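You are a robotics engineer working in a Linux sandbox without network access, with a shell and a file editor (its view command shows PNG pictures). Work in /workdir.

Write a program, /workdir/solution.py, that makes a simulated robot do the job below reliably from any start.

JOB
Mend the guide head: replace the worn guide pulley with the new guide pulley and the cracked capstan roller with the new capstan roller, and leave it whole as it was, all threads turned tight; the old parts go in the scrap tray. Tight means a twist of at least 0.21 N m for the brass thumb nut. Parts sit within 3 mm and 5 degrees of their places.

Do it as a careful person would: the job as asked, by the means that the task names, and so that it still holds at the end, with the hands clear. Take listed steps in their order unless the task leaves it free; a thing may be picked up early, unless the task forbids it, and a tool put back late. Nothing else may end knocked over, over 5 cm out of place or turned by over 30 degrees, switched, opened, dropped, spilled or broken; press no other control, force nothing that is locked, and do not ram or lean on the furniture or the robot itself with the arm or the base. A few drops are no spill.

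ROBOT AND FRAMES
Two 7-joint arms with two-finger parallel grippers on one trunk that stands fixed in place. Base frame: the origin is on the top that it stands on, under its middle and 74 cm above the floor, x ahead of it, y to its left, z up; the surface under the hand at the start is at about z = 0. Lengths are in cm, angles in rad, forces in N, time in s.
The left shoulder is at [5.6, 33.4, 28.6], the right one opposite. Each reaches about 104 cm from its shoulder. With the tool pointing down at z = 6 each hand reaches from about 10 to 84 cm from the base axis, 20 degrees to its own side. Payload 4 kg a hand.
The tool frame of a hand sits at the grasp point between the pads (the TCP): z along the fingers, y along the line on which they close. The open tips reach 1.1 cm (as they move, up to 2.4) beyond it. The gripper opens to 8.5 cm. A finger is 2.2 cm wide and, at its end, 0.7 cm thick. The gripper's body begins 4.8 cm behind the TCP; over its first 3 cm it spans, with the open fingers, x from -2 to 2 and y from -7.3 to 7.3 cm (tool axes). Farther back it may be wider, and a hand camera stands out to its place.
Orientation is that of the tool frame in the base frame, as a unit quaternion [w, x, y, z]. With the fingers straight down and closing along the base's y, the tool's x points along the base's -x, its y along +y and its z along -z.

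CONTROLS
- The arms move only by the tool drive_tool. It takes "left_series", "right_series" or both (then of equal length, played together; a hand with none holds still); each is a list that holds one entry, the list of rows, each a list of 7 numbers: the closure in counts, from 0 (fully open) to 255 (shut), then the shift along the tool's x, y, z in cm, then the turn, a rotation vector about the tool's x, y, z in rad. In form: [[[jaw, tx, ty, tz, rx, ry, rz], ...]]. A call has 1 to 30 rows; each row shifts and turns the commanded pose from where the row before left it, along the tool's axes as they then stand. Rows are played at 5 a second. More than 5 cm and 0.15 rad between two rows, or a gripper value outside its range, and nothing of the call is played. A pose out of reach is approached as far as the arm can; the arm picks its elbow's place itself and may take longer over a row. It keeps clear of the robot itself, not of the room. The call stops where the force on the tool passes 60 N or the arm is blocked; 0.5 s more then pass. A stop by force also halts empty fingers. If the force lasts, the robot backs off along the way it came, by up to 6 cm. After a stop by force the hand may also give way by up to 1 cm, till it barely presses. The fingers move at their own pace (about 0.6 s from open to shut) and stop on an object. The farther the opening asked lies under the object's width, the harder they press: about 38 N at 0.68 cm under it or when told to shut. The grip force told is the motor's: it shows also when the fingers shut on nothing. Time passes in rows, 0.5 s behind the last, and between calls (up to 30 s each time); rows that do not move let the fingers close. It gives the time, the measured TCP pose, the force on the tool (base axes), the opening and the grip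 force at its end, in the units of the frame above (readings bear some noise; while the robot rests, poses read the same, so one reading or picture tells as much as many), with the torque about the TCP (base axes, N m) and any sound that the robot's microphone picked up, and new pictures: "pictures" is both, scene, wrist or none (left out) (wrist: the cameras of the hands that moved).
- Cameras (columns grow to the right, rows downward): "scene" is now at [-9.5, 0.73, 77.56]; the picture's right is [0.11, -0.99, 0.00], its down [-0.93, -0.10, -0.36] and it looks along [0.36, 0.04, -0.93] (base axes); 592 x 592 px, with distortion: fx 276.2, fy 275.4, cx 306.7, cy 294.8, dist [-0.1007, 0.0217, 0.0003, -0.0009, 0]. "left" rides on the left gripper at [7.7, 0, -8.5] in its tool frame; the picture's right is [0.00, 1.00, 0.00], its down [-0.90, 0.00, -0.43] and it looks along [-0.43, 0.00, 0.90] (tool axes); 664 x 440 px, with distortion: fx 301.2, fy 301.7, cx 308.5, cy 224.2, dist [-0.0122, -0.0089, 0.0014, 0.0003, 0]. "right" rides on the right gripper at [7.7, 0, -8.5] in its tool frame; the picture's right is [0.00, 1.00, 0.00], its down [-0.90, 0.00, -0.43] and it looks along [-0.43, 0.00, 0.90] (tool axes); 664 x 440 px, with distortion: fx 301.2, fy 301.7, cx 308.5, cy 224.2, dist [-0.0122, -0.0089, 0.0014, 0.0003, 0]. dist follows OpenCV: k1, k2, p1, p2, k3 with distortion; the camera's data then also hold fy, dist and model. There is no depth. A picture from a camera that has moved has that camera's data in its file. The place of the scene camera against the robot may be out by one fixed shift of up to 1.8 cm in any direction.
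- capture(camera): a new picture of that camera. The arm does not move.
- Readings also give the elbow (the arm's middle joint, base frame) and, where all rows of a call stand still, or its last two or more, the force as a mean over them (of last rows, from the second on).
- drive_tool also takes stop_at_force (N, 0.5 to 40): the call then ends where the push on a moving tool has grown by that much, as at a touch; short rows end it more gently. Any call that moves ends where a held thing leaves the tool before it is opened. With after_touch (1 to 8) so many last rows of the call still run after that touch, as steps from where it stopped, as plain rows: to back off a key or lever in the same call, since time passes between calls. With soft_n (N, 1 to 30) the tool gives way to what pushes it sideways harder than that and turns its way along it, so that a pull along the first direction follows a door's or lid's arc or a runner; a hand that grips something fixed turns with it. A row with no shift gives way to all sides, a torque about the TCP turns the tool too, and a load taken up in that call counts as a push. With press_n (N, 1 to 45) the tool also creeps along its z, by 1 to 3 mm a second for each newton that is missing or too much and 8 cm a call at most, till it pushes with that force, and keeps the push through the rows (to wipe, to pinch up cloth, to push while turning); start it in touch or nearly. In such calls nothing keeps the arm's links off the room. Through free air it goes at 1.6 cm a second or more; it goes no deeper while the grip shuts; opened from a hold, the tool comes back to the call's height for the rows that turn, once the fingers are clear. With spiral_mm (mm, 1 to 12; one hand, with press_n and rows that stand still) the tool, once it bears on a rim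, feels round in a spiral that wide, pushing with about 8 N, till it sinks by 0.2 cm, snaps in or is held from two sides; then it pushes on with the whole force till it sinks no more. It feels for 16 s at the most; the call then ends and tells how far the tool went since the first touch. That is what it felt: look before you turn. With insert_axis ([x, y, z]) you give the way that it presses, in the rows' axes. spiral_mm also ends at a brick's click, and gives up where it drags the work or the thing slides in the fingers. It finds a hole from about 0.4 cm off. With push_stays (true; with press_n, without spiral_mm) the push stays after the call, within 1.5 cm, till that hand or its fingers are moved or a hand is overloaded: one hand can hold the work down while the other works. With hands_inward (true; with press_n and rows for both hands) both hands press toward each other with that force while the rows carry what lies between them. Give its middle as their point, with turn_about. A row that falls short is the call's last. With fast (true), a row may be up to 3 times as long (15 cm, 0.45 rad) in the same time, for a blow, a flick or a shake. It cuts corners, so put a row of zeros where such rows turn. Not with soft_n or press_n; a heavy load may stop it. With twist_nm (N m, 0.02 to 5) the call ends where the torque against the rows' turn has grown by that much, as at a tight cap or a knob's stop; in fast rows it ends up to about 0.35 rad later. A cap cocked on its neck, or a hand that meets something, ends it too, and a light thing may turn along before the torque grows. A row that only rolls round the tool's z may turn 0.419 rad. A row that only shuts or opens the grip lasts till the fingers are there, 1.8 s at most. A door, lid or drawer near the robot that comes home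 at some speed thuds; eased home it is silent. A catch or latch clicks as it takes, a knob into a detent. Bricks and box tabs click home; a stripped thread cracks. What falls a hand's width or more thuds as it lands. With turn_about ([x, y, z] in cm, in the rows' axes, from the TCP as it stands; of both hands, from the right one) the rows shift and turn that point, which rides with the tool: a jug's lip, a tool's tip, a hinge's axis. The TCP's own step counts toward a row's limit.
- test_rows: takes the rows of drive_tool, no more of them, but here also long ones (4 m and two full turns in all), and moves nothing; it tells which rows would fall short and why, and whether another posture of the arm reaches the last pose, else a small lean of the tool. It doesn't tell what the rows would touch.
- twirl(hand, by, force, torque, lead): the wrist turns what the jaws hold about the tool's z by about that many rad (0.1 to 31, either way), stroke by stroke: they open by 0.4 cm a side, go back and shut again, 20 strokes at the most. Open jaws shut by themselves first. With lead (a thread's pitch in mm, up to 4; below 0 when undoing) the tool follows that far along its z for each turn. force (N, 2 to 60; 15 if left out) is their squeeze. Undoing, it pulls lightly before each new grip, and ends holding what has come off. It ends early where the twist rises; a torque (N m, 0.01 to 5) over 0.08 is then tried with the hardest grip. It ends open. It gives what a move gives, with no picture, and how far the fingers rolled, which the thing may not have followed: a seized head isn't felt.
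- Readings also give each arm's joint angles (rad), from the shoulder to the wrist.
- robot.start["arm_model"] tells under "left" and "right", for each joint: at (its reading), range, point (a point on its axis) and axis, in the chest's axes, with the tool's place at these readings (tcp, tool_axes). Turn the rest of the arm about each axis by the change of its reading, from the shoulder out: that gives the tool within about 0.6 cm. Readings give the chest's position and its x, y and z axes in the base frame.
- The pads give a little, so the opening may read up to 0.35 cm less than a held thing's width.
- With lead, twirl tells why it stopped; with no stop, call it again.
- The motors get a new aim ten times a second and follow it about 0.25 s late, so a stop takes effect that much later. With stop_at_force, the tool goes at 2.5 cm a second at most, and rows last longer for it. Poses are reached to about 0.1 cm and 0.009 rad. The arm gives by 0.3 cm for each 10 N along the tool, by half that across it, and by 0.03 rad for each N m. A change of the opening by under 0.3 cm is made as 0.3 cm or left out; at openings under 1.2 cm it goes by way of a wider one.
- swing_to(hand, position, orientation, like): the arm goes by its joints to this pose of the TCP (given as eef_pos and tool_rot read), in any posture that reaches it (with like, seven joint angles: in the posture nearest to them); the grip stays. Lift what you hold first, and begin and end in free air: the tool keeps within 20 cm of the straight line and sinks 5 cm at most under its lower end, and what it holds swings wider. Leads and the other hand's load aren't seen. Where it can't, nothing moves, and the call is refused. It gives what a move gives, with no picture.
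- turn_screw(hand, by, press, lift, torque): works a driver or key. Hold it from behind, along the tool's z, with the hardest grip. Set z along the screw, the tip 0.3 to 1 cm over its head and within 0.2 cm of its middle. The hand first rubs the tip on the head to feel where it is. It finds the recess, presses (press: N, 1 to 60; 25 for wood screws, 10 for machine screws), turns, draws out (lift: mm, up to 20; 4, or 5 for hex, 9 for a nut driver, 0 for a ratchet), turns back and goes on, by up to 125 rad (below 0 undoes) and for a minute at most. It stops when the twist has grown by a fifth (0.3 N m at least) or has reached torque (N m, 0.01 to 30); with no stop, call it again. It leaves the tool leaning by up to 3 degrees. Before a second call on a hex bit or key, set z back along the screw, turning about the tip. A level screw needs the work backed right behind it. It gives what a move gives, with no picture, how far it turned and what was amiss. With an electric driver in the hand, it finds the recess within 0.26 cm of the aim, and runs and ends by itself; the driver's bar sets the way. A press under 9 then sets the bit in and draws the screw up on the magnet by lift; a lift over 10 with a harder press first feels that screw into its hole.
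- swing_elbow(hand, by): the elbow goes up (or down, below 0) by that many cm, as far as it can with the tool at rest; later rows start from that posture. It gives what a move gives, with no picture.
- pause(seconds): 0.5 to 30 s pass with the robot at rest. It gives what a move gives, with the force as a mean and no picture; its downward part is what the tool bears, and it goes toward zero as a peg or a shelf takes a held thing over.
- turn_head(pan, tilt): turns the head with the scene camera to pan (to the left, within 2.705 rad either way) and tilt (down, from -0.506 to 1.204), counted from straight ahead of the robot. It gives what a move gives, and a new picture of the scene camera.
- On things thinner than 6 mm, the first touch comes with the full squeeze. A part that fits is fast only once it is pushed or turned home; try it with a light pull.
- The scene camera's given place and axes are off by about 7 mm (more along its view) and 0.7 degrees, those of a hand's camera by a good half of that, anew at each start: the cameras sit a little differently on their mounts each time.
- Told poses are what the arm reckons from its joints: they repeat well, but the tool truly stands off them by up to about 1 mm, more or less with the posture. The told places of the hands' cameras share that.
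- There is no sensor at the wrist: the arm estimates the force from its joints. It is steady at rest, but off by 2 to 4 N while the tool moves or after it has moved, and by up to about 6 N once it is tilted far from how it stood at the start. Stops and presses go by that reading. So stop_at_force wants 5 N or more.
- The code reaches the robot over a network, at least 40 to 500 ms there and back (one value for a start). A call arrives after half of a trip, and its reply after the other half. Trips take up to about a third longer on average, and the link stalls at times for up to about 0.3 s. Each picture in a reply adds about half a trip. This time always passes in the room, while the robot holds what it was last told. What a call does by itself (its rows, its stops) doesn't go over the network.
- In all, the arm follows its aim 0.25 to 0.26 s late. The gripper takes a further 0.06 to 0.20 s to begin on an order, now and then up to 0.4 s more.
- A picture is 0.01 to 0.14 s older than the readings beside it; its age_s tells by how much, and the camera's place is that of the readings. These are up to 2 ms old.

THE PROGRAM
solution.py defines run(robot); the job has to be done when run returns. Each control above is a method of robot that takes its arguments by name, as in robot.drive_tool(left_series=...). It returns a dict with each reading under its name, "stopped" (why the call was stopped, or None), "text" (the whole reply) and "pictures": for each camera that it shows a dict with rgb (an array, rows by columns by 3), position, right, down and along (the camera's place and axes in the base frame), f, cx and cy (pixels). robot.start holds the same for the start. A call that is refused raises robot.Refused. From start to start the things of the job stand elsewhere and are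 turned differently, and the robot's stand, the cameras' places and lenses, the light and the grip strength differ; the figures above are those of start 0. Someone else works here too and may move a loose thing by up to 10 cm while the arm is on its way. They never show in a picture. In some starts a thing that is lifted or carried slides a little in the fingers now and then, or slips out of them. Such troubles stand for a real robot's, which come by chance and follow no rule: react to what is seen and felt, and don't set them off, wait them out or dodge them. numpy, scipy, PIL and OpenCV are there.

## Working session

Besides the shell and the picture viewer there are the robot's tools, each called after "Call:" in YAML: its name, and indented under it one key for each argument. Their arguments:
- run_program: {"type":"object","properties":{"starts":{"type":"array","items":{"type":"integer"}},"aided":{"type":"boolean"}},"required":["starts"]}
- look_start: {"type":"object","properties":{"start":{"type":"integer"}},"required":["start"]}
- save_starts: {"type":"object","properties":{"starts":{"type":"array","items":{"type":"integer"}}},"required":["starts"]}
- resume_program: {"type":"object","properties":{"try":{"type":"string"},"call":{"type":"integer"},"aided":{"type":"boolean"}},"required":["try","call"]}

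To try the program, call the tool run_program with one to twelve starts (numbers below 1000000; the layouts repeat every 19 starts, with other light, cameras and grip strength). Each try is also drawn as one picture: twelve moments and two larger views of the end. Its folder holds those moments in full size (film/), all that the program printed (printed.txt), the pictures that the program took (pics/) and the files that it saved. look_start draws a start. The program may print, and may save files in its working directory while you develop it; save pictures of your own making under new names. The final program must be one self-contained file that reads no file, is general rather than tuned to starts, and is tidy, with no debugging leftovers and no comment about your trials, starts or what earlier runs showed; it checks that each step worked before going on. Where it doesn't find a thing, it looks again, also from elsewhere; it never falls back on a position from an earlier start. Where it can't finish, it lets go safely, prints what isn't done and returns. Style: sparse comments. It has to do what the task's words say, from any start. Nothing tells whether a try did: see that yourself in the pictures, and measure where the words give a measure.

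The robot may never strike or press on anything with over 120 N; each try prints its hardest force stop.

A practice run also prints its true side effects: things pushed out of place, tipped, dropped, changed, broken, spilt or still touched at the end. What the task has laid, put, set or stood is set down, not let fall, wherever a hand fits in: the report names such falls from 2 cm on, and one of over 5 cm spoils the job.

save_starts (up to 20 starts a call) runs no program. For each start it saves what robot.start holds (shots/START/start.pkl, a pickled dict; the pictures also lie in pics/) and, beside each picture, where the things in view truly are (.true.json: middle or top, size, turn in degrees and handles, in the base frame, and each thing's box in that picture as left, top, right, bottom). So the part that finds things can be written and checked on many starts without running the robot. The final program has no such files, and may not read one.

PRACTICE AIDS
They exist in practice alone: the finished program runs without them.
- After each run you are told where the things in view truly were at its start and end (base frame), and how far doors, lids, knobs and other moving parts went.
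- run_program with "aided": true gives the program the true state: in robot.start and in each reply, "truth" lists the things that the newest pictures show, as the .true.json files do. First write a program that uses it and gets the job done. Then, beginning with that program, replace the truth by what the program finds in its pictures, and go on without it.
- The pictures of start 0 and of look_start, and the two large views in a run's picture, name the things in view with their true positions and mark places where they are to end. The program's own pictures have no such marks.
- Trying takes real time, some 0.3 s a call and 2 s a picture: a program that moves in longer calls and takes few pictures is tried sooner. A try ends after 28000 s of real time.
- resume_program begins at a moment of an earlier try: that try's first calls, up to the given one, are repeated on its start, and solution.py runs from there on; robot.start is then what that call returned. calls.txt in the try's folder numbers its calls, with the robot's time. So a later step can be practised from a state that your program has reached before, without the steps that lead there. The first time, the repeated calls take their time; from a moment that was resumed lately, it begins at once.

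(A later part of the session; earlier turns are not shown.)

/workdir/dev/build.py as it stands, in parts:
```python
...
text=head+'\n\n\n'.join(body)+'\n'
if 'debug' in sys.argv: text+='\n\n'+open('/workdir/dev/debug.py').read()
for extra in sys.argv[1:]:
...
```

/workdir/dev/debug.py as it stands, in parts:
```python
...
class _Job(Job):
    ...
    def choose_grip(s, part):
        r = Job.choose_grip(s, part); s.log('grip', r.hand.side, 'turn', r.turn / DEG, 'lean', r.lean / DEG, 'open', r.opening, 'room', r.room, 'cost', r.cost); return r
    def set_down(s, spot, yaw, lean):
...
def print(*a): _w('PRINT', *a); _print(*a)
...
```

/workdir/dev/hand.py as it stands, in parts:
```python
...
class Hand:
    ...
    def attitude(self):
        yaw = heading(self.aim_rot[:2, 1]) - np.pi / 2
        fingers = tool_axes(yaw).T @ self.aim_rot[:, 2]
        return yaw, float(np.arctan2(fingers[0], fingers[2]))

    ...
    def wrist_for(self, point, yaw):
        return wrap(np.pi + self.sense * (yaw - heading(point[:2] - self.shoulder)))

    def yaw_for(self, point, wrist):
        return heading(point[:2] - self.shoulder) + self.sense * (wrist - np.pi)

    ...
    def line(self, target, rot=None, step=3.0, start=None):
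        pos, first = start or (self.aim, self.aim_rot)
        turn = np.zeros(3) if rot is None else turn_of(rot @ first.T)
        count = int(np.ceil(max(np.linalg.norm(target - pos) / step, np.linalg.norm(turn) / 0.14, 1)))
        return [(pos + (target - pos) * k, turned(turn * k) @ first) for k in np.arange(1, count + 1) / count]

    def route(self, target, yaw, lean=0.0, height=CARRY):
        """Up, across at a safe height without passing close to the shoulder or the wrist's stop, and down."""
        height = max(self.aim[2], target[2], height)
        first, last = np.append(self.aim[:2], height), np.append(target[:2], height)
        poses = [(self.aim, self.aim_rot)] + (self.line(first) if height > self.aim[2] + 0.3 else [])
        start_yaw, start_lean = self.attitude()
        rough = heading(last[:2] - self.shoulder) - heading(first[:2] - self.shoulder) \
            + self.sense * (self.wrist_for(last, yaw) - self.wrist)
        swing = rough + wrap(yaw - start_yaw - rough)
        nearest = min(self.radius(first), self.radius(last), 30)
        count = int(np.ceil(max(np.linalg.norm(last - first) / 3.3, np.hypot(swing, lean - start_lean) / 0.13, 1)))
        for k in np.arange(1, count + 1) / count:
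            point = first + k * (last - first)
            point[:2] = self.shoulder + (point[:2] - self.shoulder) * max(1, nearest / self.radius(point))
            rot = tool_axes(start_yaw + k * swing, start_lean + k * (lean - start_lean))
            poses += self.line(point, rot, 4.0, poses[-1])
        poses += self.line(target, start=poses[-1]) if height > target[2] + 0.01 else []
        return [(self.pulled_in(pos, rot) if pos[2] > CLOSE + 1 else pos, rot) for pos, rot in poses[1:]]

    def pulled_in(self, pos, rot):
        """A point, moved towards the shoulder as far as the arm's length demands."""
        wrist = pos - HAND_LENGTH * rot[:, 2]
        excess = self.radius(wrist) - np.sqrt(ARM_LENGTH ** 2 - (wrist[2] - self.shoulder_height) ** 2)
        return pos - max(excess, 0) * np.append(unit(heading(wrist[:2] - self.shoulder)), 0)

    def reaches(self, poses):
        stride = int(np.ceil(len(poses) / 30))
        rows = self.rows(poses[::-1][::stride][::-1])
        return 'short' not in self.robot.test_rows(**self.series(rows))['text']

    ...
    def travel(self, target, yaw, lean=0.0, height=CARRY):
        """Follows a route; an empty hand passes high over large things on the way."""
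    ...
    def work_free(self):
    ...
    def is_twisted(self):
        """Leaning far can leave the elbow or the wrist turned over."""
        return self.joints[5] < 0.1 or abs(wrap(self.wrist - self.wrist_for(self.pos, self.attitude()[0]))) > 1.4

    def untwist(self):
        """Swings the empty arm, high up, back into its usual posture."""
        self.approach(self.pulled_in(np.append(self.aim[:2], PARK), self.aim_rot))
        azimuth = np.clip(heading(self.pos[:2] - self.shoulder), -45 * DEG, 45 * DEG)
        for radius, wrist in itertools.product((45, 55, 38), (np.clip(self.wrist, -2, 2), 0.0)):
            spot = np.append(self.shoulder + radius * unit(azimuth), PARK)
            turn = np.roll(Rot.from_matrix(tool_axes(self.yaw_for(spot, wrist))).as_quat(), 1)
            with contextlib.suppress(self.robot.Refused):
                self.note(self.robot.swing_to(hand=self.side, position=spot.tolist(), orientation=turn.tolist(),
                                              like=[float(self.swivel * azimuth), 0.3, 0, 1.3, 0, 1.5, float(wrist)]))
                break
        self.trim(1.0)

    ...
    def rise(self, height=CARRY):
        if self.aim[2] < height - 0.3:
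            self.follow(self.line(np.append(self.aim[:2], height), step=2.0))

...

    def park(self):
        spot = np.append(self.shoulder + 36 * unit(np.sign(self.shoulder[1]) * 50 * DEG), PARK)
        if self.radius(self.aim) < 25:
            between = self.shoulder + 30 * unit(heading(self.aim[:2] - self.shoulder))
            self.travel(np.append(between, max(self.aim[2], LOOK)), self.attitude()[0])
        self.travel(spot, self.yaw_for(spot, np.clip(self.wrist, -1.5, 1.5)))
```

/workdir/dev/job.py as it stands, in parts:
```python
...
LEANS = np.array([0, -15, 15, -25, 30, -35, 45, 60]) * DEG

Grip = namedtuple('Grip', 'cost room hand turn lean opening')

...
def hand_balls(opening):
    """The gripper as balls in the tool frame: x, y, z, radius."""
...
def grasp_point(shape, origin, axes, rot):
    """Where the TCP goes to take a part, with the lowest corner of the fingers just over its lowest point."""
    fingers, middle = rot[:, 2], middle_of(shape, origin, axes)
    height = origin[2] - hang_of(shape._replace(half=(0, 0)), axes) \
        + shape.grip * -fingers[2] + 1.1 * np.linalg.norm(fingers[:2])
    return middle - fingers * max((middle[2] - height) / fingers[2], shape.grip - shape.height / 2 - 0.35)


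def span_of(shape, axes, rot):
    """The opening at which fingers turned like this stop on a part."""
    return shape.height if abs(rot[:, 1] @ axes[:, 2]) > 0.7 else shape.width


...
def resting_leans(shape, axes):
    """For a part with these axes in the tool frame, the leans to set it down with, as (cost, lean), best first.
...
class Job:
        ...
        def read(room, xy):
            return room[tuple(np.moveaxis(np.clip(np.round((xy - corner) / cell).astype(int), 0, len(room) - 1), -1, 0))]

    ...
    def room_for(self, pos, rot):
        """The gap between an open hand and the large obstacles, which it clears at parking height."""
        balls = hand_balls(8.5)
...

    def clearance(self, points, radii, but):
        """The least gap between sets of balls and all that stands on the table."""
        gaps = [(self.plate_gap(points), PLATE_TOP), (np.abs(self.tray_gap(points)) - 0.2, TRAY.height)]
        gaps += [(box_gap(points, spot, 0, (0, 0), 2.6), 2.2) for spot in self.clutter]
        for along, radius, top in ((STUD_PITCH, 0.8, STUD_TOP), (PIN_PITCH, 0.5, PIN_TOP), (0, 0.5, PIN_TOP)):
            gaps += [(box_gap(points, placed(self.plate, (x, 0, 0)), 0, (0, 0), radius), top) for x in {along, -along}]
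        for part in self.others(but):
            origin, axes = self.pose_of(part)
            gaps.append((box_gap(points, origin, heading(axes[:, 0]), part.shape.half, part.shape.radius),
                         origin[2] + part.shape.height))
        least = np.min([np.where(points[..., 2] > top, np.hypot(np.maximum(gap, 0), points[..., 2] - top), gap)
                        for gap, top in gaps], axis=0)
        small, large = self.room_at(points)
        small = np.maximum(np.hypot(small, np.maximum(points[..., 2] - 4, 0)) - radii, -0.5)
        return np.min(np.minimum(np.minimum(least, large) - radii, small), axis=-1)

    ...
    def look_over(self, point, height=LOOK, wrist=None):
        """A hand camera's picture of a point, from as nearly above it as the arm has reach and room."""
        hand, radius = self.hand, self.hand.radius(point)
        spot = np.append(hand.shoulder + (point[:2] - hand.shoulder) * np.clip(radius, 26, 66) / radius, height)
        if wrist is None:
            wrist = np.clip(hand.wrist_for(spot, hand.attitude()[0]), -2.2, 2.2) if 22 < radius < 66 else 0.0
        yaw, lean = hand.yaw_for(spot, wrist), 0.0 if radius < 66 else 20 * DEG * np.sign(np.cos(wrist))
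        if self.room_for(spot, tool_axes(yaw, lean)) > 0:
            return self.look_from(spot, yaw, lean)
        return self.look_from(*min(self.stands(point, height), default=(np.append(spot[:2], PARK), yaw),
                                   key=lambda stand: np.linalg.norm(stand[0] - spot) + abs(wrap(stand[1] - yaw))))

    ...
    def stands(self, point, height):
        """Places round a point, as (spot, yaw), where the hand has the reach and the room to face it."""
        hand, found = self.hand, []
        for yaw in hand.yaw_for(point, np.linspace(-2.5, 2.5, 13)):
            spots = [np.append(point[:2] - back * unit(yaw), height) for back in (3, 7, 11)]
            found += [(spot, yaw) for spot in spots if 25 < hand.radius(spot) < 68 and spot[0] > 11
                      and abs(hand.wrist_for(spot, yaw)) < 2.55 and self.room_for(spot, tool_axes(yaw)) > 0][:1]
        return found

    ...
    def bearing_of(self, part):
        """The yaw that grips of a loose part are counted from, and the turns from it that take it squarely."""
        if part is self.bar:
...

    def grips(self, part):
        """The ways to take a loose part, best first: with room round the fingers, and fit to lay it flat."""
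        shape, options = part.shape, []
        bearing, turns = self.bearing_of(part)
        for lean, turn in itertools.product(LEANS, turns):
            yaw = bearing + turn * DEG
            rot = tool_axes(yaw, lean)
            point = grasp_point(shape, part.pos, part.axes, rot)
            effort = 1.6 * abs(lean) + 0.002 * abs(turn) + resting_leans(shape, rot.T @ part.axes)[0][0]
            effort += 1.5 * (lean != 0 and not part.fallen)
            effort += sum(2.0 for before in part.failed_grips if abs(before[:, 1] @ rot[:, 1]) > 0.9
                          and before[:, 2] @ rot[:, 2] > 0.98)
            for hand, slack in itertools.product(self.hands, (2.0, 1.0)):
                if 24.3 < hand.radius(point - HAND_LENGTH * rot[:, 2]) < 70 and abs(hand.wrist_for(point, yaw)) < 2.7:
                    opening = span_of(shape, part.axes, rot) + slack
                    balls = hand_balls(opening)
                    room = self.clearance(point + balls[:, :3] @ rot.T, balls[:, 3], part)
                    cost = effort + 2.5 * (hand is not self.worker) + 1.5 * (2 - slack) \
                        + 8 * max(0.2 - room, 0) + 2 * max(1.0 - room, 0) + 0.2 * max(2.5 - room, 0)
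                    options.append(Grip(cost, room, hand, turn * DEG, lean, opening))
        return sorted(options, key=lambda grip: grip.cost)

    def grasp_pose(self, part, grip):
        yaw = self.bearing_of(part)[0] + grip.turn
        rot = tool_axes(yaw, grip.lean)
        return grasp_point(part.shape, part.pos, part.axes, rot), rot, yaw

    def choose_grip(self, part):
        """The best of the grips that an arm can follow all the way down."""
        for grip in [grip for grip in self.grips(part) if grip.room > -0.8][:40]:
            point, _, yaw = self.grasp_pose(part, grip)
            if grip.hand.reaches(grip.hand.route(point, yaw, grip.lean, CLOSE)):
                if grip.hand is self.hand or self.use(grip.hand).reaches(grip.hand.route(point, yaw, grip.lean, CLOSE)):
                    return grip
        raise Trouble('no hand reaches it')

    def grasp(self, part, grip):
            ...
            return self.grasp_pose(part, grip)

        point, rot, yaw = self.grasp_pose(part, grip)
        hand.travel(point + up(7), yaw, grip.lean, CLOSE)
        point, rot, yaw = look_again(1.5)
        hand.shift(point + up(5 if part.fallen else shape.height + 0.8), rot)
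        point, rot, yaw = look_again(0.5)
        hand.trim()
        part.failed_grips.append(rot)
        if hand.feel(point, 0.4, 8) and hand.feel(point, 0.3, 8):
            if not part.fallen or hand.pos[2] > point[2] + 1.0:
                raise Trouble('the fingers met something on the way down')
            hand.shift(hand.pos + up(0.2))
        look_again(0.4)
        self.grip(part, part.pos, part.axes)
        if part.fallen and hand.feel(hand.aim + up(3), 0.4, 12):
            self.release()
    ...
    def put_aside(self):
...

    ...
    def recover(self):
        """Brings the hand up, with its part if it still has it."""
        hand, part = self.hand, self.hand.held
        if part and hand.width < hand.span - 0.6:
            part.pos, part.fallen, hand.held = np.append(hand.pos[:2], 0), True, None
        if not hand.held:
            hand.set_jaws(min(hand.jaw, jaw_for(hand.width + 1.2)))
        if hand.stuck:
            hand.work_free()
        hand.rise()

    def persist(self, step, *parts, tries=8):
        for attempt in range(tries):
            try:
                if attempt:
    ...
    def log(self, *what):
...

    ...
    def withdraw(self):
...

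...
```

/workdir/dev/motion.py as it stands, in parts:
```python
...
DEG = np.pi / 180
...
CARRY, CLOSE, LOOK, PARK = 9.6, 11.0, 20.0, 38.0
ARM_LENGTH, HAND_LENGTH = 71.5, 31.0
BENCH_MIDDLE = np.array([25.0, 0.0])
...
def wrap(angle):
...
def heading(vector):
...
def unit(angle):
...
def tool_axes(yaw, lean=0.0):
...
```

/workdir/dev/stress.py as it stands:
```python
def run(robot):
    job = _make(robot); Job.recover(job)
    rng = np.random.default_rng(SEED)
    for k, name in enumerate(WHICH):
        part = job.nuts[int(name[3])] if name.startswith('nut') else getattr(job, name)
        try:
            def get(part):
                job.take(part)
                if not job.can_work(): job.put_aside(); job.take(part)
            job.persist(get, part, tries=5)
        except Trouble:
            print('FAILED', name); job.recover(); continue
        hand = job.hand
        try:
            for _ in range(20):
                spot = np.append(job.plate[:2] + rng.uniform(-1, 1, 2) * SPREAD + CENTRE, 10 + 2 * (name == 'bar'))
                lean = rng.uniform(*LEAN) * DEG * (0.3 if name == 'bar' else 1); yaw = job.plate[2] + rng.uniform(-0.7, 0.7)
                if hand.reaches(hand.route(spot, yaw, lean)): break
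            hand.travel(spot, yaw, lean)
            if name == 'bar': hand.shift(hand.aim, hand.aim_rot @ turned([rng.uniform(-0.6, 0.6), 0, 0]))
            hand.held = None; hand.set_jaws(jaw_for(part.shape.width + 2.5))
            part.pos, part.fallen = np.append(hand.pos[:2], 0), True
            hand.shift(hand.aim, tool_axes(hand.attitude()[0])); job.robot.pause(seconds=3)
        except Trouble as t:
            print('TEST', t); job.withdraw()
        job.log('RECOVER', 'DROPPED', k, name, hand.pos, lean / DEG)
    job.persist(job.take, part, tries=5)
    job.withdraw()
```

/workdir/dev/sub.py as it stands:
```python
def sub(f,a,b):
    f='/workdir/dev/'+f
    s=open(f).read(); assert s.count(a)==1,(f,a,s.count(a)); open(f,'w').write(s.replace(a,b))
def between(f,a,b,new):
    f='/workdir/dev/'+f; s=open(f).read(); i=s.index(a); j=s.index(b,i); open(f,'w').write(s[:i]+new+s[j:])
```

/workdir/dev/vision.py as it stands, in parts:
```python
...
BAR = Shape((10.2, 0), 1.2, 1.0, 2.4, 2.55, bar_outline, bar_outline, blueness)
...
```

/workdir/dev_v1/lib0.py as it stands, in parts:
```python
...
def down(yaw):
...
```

```bash
cd /workdir; cat > /tmp/e.py <<'E'
import sys; sys.path.insert(0,'/workdir/dev')
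from sub import *
sub('motion.py','ARM_LENGTH, HAND_LENGTH = 71.5, 31.0','UPPER_ARM, FOREARM, HAND_LENGTH = 42.5, 31.0, 31.0')
between('hand.py','    def pulled_in(','    def reaches(','''    def at_ease(self, pos, rot):
        """A point, moved so far that the arm is not stretched and the upper arm not upright, where it would spin."""
        wrist = pos - HAND_LENGTH * rot[:, 2]
        height, radius = wrist[2] - self.shoulder_height, self.radius(wrist)
        least = np.sqrt(max((FOREARM + 7) ** 2 - (height - UPPER_ARM) ** 2, 0))
        most = np.sqrt((UPPER_ARM + FOREARM - 2) ** 2 - height ** 2)
        return pos + (np.clip(radius, least, most) - radius) * np.append(unit(heading(wrist[:2] - self.shoulder)), 0)

''')
s=open('/workdir/dev/hand.py').read().replace('pulled_in','at_ease'); open('/workdir/dev/hand.py','w').write(s)
between('hand.py','    def park(','        self.travel(spot, self.yaw_for(spot, np.clip','''    def park(self):
        spot = np.append(self.shoulder + 42 * unit(np.sign(self.shoulder[1]) * 50 * DEG), PARK)
''')
sub('hand.py',"        return self.joints[5] < 0.1 or abs(wrap(self.wrist - self.wrist_for(self.pos, self.attitude()[0]))) > 1.4\n",
"        astray = wrap(self.wrist - self.wrist_for(self.pos, self.attitude()[0]))\n        return abs(self.joints[2]) > 2.2 or self.joints[5] < 0.1 or abs(astray) > 1.4\n")
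sub('hand.py',"(45, 55, 38)","(45, 55, 40)")
sub('job.py','''        if hand.stuck:
            hand.work_free()
        hand.rise()
''','''        if hand.stuck:
            hand.work_free()
            if hand.held:
                self.put_aside()
                hand.untwist()
        hand.rise()
''')
sub('job.py',"Grip = namedtuple('Grip', 'cost room hand turn lean opening')","Grip = namedtuple('Grip', 'cost room hand turn lean along opening')")
between('job.py','    def grips(','    def choose_grip(','''    def grips(self, part):
        """The ways to take a loose part, best first: with room round the fingers, and fit to lay it flat."""
        shape, options = part.shape, []
        leans, alongs = (LEANS[:5], (0, -3, 3, -6, 6)) if shape is BAR else (LEANS, (0,))
        for turn, lean, along in itertools.product(self.bearing_of(part)[1], leans, alongs):
            grip = Grip(None, None, None, turn * DEG, lean, along, None)
            point, rot, yaw = self.grasp_pose(part, grip)
            effort = 1.6 * abs(lean) + 0.002 * abs(turn) + 0.2 * abs(along) + resting_leans(shape, rot.T @ part.axes)[0][0]
            effort += 1.5 * (not part.fallen and (lean != 0 or along != 0))
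            effort += sum(2.0 for where, how in part.failed_grips if np.linalg.norm(where - point) < 2
                          and abs(how[:, 1] @ rot[:, 1]) > 0.9 and how[:, 2] @ rot[:, 2] > 0.98)
            for hand, slack in itertools.product(self.hands, (2.0, 1.0)):
                if 24.3 < hand.radius(point - HAND_LENGTH * rot[:, 2]) < 70 and abs(hand.wrist_for(point, yaw)) < 2.7:
                    opening = span_of(shape, part.axes, rot) + slack
                    balls = hand_balls(opening)
                    room = self.clearance(point + balls[:, :3] @ rot.T, balls[:, 3], part)
                    cost = effort + 2.5 * (hand is not self.worker) + 1.5 * (2 - slack) \\
                        + 8 * max(0.2 - room, 0) + 2 * max(1.0 - room, 0) + 0.2 * max(2.5 - room, 0)
                    options.append(grip._replace(cost=cost, room=room, hand=hand, opening=opening))
        return sorted(options, key=lambda grip: grip.cost)

    def grasp_pose(self, part, grip):
        yaw = self.bearing_of(part)[0] + grip.turn
        rot = tool_axes(yaw, grip.lean)
        return grasp_point(part.shape, part.pos + grip.along * part.axes[:, 0], part.axes, rot), rot, yaw

''')
sub('job.py',"part.failed_grips.append(rot)","part.failed_grips.append((point, rot))")
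sub('job.py',"        if self.room_for(spot, tool_axes(yaw, lean)) > 0:\n","        if self.has_room(spot, tool_axes(yaw, lean)):\n")
sub('job.py','''25 < hand.radius(spot) < 68 and spot[0] > 11
                      and abs(hand.wrist_for(spot, yaw)) < 2.55 and self.room_for(spot, tool_axes(yaw)) > 0][:1]''','''25 < hand.radius(spot) < 68
                      and abs(hand.wrist_for(spot, yaw)) < 2.55 and self.has_room(spot, tool_axes(yaw))][:1]''')
sub('job.py','''    def clearance(''','''    def has_room(self, pos, rot):
        """Tells whether the hand and its camera keep off the large obstacles, the mast and the other arm."""
        other = next(hand for hand in self.hands if hand is not self.hand)
        places = np.array([pos, pos + 7.7 * rot[:, 0]])
        return self.room_for(pos, rot) > 0 and min(other.radius(places)) > 16 and min(np.hypot(*places.T[:2])) > 12

    def clearance(''')
sub('debug.py',"'open', r.opening,","'along', r.along, 'open', r.opening,")
between('stress.py',"        job.log('RECOVER', 'DROPPED'","    job.withdraw()\n" if False else "    job.persist(job.take","""        job.log('RECOVER', 'DROPPED', k, name, hand.pos, lean / DEG)
        try: job.persist(get, part, tries=4); job.log('GOT', k)
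        except Trouble: print('FAILED', name); job.recover(); continue
        if WHICH[k + 1:k + 2] != [name]: job.persist(job.put_aside)
""")
sub('stress.py',"    job.persist(job.take, part, tries=5)\n","")
E
python3 /tmp/e.py; ls runs/028_start46/pics | head -12
cat > /tmp/ex.py <<'E'
RESUME=('025_start48', 143); SEED=6; WHICH=['pulley']*5+['capstan']*3+['bar']*3; SPREAD=np.array([7,10]); CENTRE=np.array([0,2]); LEAN=(-35,50)
E
python3 dev/build.py debug /tmp/ex.py dev/stress.py; dev/py dev/lint.py
```

```text
1000_right.json
1000_right.png
1002_right.json
1002_right.png
1005_right.json
1005_right.png
1010_right.json
1010_right.png
1016_right.json
1016_right.png
166_right.json
166_right.png
undefined {}
unknown attrs set()
unused ['_PK']
long [234, 413, 811, 987, 1004, 1027, 1033, 1195, 1453, 1470, 1479, 1505, 1506, 1660, 1664, 1673, 1674, 1677, 1685, 1686, 1695, 1696, 1707, 1711, 1713, 1714, 1718, 1720, 1722, 1724]
```

Call:
resume_program:
  try: "025_start48"
  call: 143
  aided: true

```text
start 48: the program ran to its end; ended at 1226 s after 460 calls; force stops 0; side effects: none; picture: runs/029_start48/film.png
truly, at the start (base frame, cm): guide pulley middle [25.5, 20.8, 2.3], turned -90.0 degrees; capstan roller middle [33.6, -7.5, 1.1], turned 23.0 degrees; guide pulley middle [15.6, 14.1, 1.1], turned 120.0 degrees; bridge bar middle [25.5, 15.0, 4.1], turned -90.0 degrees; brass thumb nut middle [25.5, 25.0, 5.3], turned -90.0 degrees; brass thumb nut middle [25.5, 5.0, 5.3], turned -90.0 degrees; worn guide pulley middle [25.5, 9.2, 2.3], turned -90.0 degrees; cracked capstan roller middle [25.5, 15.0, 2.3], turned -90.0 degrees; scrap tray top [26.0, 39.0, 0.4], turned -90.0 degrees; leaflet middle [53.4, 14.8, 13.3], turned -101.0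 degrees; guide head plate middle [25.5, 15.0, 2.7], turned -90.0 degrees; clamp knob middle [29.0, 61.5, 1.0], turned 0.0 degrees; scrap tray middle [26.0, 39.0, 1.8], turned -90.0 degrees; brass collar middle [29.0, 70.5, 0.6], turned 0.0 degrees; leaflet middle [51.9, 85.0, 13.3], turned -90.0 degrees; unpolished connector middle [19.0, 66.7, 3.6], turned -90.0 degrees
truly, at the end (base frame, cm): guide pulley middle [25.4, 20.6, 2.3], turned -90.0 degrees; capstan roller middle [12.8, 35.4, 1.1], turned -90.0 degrees; guide pulley middle [32.2, 24.5, 1.1], turned 141.0 degrees; bridge bar middle [15.0, 10.4, 0.5], turned 90.0 degrees; brass thumb nut middle [36.0, 22.4, 0.8], turned 80.0 degrees; brass thumb nut middle [22.4, -6.0, 0.8], turned -13.0 degrees; worn guide pulley middle [25.4, 9.0, 2.3], turned -87.0 degrees; cracked capstan roller middle [25.4, 14.8, 2.3], turned -89.0 degrees; scrap tray top [26.1, 39.5, 0.4], turned -93.0 degrees; clamp knob middle [29.0, 61.5, 1.0], turned 0.0 degrees; brass collar middle [29.0, 70.5, 0.6], turned 0.0 degrees; unpolished connector middle [19.0, 60.3, 3.6], turned -90.0 degrees; leaflet middle [51.9, 85.0, 13.3], turned -90.0 degrees; eight-way polishing jig middle [25.5, 85.0, 5.6], turned -90.0 degrees
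get new guide pulley: row 7 steps farther than a row can; nothing moved
get new guide pulley: row 10 steps farther than a row can; nothing moved
get new guide pulley: row 10 steps farther than a row can; nothing moved
get new guide pulley: row 10 steps farther than a row can; nothing moved
FAILED pulley
get new guide pulley: row 10 steps farther than a row can; nothing moved
get new guide pulley: row 10 steps farther than a row can; nothing moved
get new guide pulley: row 10 steps farther than a row can; nothing moved
get new guide pulley: row 10 steps farther than a row can; nothing moved
get new guide pulley: row 10 steps farther than a row can; nothing moved
FAILED pulley
get new guide pulley: row 10 steps farther than a row can; nothing moved
get new guide pulley: row 10 steps farther than a row can; nothing moved
get new guide pulley: row 10 steps farther than a row can; nothing moved
get new guide pulley: row 10 steps farther than a row can; nothing moved
get new guide pulley: row 10 steps farther than a row can; nothing moved
FAILED pulley
get new guide pulley: row 10 steps farther than a row can; nothing moved
get new guide pulley: row 10 steps farther than a row can; nothing moved
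get new guide pulley: row 10 steps farther than a row can; nothing moved
get new guide pulley: row 10 steps farther than a row can; nothing moved
get new guide pulley: row 10 steps farther than a row can; nothing moved
FAILED pulley
get new capstan roller: it is not where it was seen
get new capstan roller: row 26 steps farther than a row can; nothing moved
get new capstan roller: row 26 steps farther than a row can; nothing moved
get new capstan roller: row 26 steps farther than a row can; nothing moved
get new capstan roller: row 26 steps farther than a row can; nothing moved
FAILED capstan
get new capstan roller: row 26 steps farther than a row can; nothing moved
get new capstan roller: row 26 steps farther than a row can; nothing moved
get new capstan roller: row 26 steps farther than a row can; nothing moved
get new capstan roller: row 26 steps farther than a row can; nothing moved
get new capstan roller: row 26 steps farther than a row can; nothing moved
FAILED capstan
looking for the bridge bar: the arm fell short
```

```bash
cd /workdir; dev/L 029_start48 | grep -v -E "^ !|spot .* True|inspect True|set_down" | head -120
```

```text
[147 361s] grip right turn -60.00 lean 0.00 along 0 open 6.72 room 2.39 cost 0.14
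[160 381s] RECOVER DROPPED 0 pulley [25.85 13.68 10.01] -3.63
[171 400s] study new guide pulley [27.29 12.03 0. ] 3 True q 0.98 [27.04 13.28 4.64] [ 0.23 -0.29 0.93] fallen True err [-0.06 -0.02 -0.06] tilt 22 yaw 170.0
[172 400s] grip right turn 0.00 lean 0.00 along 0 open 6.72 room 0.43 cost 2.01
[196 451s] study new guide pulley [13.27 11.75 0. ] 3 True q 0.95 [13.33 11.82 1.1 ] [ 0. -0. 1.] fallen False err [-0.07 0.02 0. ] tilt 0 yaw 130.0
[197 451s] grip right turn 0.00 lean 0.00 along 0 open 6.72 room 2.87 cost 0.00
[205 467s] GOT 0
[210 476s] RECOVER DROPPED 1 pulley [32.14 19.45 9.99] 22.32
PRINT get new guide pulley: row 7 steps farther than a row can; nothing moved
[214 486s] RECOVER
PRINT get new guide pulley: row 10 steps farther than a row can; nothing moved
[222 506s] RECOVER
PRINT get new guide pulley: row 10 steps farther than a row can; nothing moved
[230 527s] RECOVER
PRINT get new guide pulley: row 10 steps farther than a row can; nothing moved
PRINT FAILED pulley
[237 544s] RECOVER
PRINT get new guide pulley: row 10 steps farther than a row can; nothing moved
[244 562s] RECOVER
PRINT get new guide pulley: row 10 steps farther than a row can; nothing moved
[252 583s] RECOVER
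PRINT get new guide pulley: row 10 steps farther than a row can; nothing moved
[259 600s] RECOVER
PRINT get new guide pulley: row 10 steps farther than a row can; nothing moved
[266 618s] RECOVER
PRINT get new guide pulley: row 10 steps farther than a row can; nothing moved
PRINT FAILED pulley
[274 641s] RECOVER
PRINT get new guide pulley: row 10 steps farther than a row can; nothing moved
[281 658s] RECOVER
PRINT get new guide pulley: row 10 steps farther than a row can; nothing moved
[288 675s] RECOVER
PRINT get new guide pulley: row 10 steps farther than a row can; nothing moved
[295 697s] RECOVER
PRINT get new guide pulley: row 10 steps farther than a row can; nothing moved
[302 714s] RECOVER
PRINT get new guide pulley: row 10 steps farther than a row can; nothing moved
PRINT FAILED pulley
[309 733s] RECOVER
PRINT get new guide pulley: row 10 steps farther than a row can; nothing moved
[317 755s] RECOVER
PRINT get new guide pulley: row 10 steps farther than a row can; nothing moved
[324 773s] RECOVER
PRINT get new guide pulley: row 10 steps farther than a row can; nothing moved
[331 790s] RECOVER
PRINT get new guide pulley: row 10 steps farther than a row can; nothing moved
[339 812s] RECOVER
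PRINT get new guide pulley: row 10 steps farther than a row can; nothing moved
PRINT FAILED pulley
[345 828s] RECOVER
[351 836s] grip right turn 0.00 lean 0.00 along 0 open 7.12 room 2.94 cost 0.00
[355 846s] spot new capstan roller False from z 5.39 [33.52 -7.45 0. ]
PRINT get new capstan roller: it is not where it was seen
[355 846s] RECOVER
[361 851s] grip right turn 60.00 lean 0.00 along 0 open 7.12 room 2.44 cost 0.13
[374 873s] RECOVER DROPPED 5 capstan [27.86 9.24 10.07] -30.60
[385 889s] study new capstan roller [35.74 6. 0. ] 3 True q 1.00 [35.98 5.81 1.1 ] [0. 0. 1.] fallen False err [-0.12 0.01 -0. ] tilt 180 yaw -146.0
[386 889s] grip right turn 60.00 lean 0.00 along 0 open 7.12 room 3.07 cost 0.12
[394 909s] GOT 5
[399 919s] RECOVER DROPPED 6 capstan [18.41 26.43 10.07] 35.30
PRINT get new capstan roller: row 26 steps farther than a row can; nothing moved
[400 919s] RECOVER
PRINT get new capstan roller: row 26 steps farther than a row can; nothing moved
[402 920s] RECOVER
PRINT get new capstan roller: row 26 steps farther than a row can; nothing moved
[404 922s] RECOVER
PRINT get new capstan roller: row 26 steps farther than a row can; nothing moved
PRINT FAILED capstan
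[406 923s] RECOVER
PRINT get new capstan roller: row 26 steps farther than a row can; nothing moved
[408 924s] RECOVER
PRINT get new capstan roller: row 26 steps farther than a row can; nothing moved
[410 925s] RECOVER
PRINT get new capstan roller: row 26 steps farther than a row can; nothing moved
[412 926s] RECOVER
PRINT get new capstan roller: row 26 steps farther than a row can; nothing moved
[414 927s] RECOVER
PRINT get new capstan roller: row 26 steps farther than a row can; nothing moved
PRINT FAILED capstan
[416 928s] RECOVER
 # 418 930.40 right hand out of reach, approached as far as the arm can: row 1 (row 1: the arm would meet the other arm; short by 2.3 cm and 0.0 rad)
PRINT looking for the bridge bar: the arm fell short
[428 952s] grip right turn 0.00 lean 0.00 along 0 open 4.40 room 9.00 cost 0.00
[442 974s] RECOVER DROPPED 8 bar [18.99 11.04 12. ] 11.17
[453 990s] study bridge bar [18.24 11.75 0. ] 3 True q 1.00 [18.14 11.74 0.5 ] [0. 0. 1.] fallen False err [-0.16 0.04 0. ] tilt 0 yaw -96.0
[455 990s] grip right turn 180.00 lean 15.00 along -6 open 4.40 room 0.32 cost 5.60
[476 1019s] grip right turn 180.00 lean 0.00 along 0 open 4.40 room 2.49 cost 0.36
[484 1029s] GOT 8
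[490 1037s] RECOVER DROPPED 9 bar [20.1 10.56 12.02] 2.18
[501 1053s] study bridge bar [19.6 10.22 0. ] 3 True q 0.96 [19.5 10.48 1.17] [-0.19 -0.02 0.98] fallen True err [-0. -0.02 0.07] tilt 8 yaw -72.0
[503 1053s] grip right turn 0.00 lean 15.00 along 6 open 4.40 room 0.32 cost 3.68
[527 1100s] study bridge bar [14.78 10.33 0. ] 3 True q 1.00 [14.67 10.31 0.5 ] [0. 0. 1.] fallen False err [-0.13 0.01 0. ] tilt 0 yaw 91.0
[529 1100s] grip right turn 180.00 lean 0.00 along 0 open 4.40 room 2.53 cost 0.36
[537 1114s] GOT 9
[543 1123s] RECOVER DROPPED 10 bar [19.83 24.17 12.02] -6.94
[554 1142s] study bridge bar [19.03 23.94 0. ] 3 True q 0.94 [19.35 23.84 2.39] [-0.02 -0.17 0.99] fallen True err [-0.05 -0.06 -0.01] tilt 9 yaw 91.0
[557 1142s] grip right turn 180.00 lean 15.00 along 6 open 4.40 room 1.00 cost 2.39
[581 1190s] study bridge bar [14.78 10.53 0. ] 3 True q 1.00 [14.7 10.45 0.5 ] [0. 0. 1.] fallen False err [-0.2 -0.05 -0. ] tilt 0 yaw 90.0
[583 1190s] grip right turn 180.00 lean 0.00 along 0 open 4.40 room 2.51 cost 0.36
[591 1203s] GOT 10
[600 1215s] RECOVER
```

```bash
cd /workdir; ls runs | tail -3; python3 - <<'E'
import sys; sys.path.insert(0,'/workdir/dev')
from sub import *
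between('hand.py','    def route(','    def at_ease(','''    def route(self, target, yaw, lean=0.0, height=CARRY):
        """Up, across at a safe height without passing close to the shoulder or the wrist's stop, and down."""
        height = max(self.aim[2], target[2], height)
        first, last = np.append(self.aim[:2], height), np.append(target[:2], height)
        marks = self.line(first) if height > self.aim[2] + 0.3 else []
        start_yaw, start_lean = self.attitude()
        rough = heading(last[:2] - self.shoulder) - heading(first[:2] - self.shoulder) \\
            + self.sense * (self.wrist_for(last, yaw) - self.wrist)
        swing = rough + wrap(yaw - start_yaw - rough)
        nearest = min(self.radius(first), self.radius(last), 30)
        count = int(np.ceil(max(np.linalg.norm(last - first) / 3.3, np.hypot(swing, lean - start_lean) / 0.13, 1)))
        for k in np.arange(1, count + 1) / count:
            point = first + k * (last - first)
            point[:2] = self.shoulder + (point[:2] - self.shoulder) * max(1, nearest / self.radius(point))
            marks.append((point, tool_axes(start_yaw + k * swing, start_lean + k * (lean - start_lean))))
        marks += self.line(target, start=marks[-1]) if height > target[2] + 0.01 else []
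        poses = [(self.aim, self.aim_rot)]
        for pos, rot in marks:
            poses += self.line(self.at_ease(pos, rot) if pos[2] > CLOSE + 1 else pos, rot, 4.0, poses[-1])
        return poses[1:]

''')
E
sed -n '/def at_ease/,/def shift/p' dev/hand.py
```

```text
027_start49
028_start46
029_start48
    def at_ease(self, pos, rot):
        """A point, moved so far that the arm is not stretched and the upper arm not upright, where it would spin."""
        wrist = pos - HAND_LENGTH * rot[:, 2]
        height, radius = wrist[2] - self.shoulder_height, self.radius(wrist)
        least = np.sqrt(max((FOREARM + 7) ** 2 - (height - UPPER_ARM) ** 2, 0))
        most = np.sqrt((UPPER_ARM + FOREARM - 2) ** 2 - height ** 2)
        return pos + (np.clip(radius, least, most) - radius) * np.append(unit(heading(wrist[:2] - self.shoulder)), 0)

    def reaches(self, poses):
        stride = int(np.ceil(len(poses) / 30))
        rows = self.rows(poses[::-1][::stride][::-1])
        return 'short' not in self.robot.test_rows(**self.series(rows))['text']

    def follow(self, poses):
        stopped = self.drive(self.rows(poses))
        if stopped:
            raise Trouble(f'the arm was stopped: {stopped}')
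        if np.linalg.norm(self.pos - self.aim) > 0.7 or np.linalg.norm(turn_of(self.rot.T @ self.aim_rot)) > 3 * DEG:
            self.trim(1.0)
            self.stuck = True
            raise Trouble('the arm fell short')

    def travel(self, target, yaw, lean=0.0, height=CARRY):
        """Follows a route; an empty hand passes high over large things on the way."""
        if self.stuck:
            self.work_free()
        elif not self.held and self.is_twisted():
            self.untwist()
        self.trim()
        poses = self.route(target, yaw, lean, height)
        rooms = [self.room_for(*pose) for pose in poses]
        if not self.held and min(rooms) < min(0, rooms[0], rooms[-1]) - 0.5:
            poses = self.route(target, yaw, lean, PARK)
        self.follow(poses)

    def approach(self, target):
        """Goes straight towards a point, as far as the arm can."""
        self.drive(self.rows(self.line(target)))
        self.trim(1.0)

    def work_free(self):
        self.stuck = False
        self.approach(np.append(self.aim[:2], max(self.aim[2], CARRY)))
        way = BENCH_MIDDLE - self.aim[:2]
        if self.aim[2] > CARRY - 1:
            self.approach(self.aim + np.append(way * 10 / max(10, np.linalg.norm(way)), 0))
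        if not self.held:
            self.untwist()

    def is_twisted(self):
        """Leaning far can leave the elbow or the wrist turned over."""
        astray = wrap(self.wrist - self.wrist_for(self.pos, self.attitude()[0]))
        return abs(self.joints[2]) > 2.2 or self.joints[5] < 0.1 or abs(astray) > 1.4

    def untwist(self):
        """Swings the empty arm, high up, back into its usual posture."""
        self.approach(self.at_ease(np.append(self.aim[:2], PARK), self.aim_rot))
        azimuth = np.clip(heading(self.pos[:2] - self.shoulder), -45 * DEG, 45 * DEG)
        for radius, wrist in itertools.product((45, 55, 40), (np.clip(self.wrist, -2, 2), 0.0)):
            spot = np.append(self.shoulder + radius * unit(azimuth), PARK)
            turn = np.roll(Rot.from_matrix(tool_axes(self.yaw_for(spot, wrist))).as_quat(), 1)
            with contextlib.suppress(self.robot.Refused):
                self.note(self.robot.swing_to(hand=self.side, position=spot.tolist(), orientation=turn.tolist(),
                                              like=[float(self.swivel * azimuth), 0.3, 0, 1.3, 0, 1.5, float(wrist)]))
                break
        self.trim(1.0)

    def shift(self, target, rot=None):
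```

```bash
cd /workdir; ls; wc -l dev/*.py; cat dev/motion.py
```

```text
dev
dev_v1
lay.py
pics
runs
shots
solution.py
start0
    23 dev/build.py
    32 dev/data.py
    91 dev/debug.py
    27 dev/geo.py
   209 dev/hand.py
   959 dev/job.py
    57 dev/lib0.py
    72 dev/lib1.py
    19 dev/lint.py
    10 dev/mont.py
    39 dev/motion.py
    30 dev/stress.py
     5 dev/sub.py
   448 dev/vision.py
  2021 total
import numpy as np
from scipy.spatial.transform import Rotation as Rot
DEG = np.pi / 180
SHUT = 255
CARRY, CLOSE, LOOK, PARK = 9.6, 11.0, 20.0, 38.0
UPPER_ARM, FOREARM, HAND_LENGTH = 42.5, 31.0, 31.0
BENCH_MIDDLE = np.array([25.0, 0.0])

class Trouble(Exception):
    pass

def wrap(angle):
    return (angle + np.pi) % (2 * np.pi) - np.pi

def heading(vector):
    return float(np.arctan2(vector[1], vector[0]))

def unit(angle):
    return np.array([np.cos(angle), np.sin(angle)])

def turned(rotvec):
    return Rot.from_rotvec(rotvec).as_matrix()

def turn_of(matrix):
    return Rot.from_matrix(matrix).as_rotvec()

def tool_axes(yaw, lean=0.0):
    c, s = np.cos(yaw), np.sin(yaw)
    return np.array([[-c, -s, 0], [-s, c, 0], [0, 0, -1.0]]) @ turned([0, lean, 0])

def jaw_for(width):
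    return int(np.clip(round(SHUT * (1 - width / 8.5)), 0, SHUT))

def up(height):
    return np.array([0, 0, height], float)


def tip_reach(width):
    return float(np.interp(width, [0, 2.8, 5.2, 6.6, 8.5], [2.4, 2.37, 2.04, 1.7, 1.08]))
```

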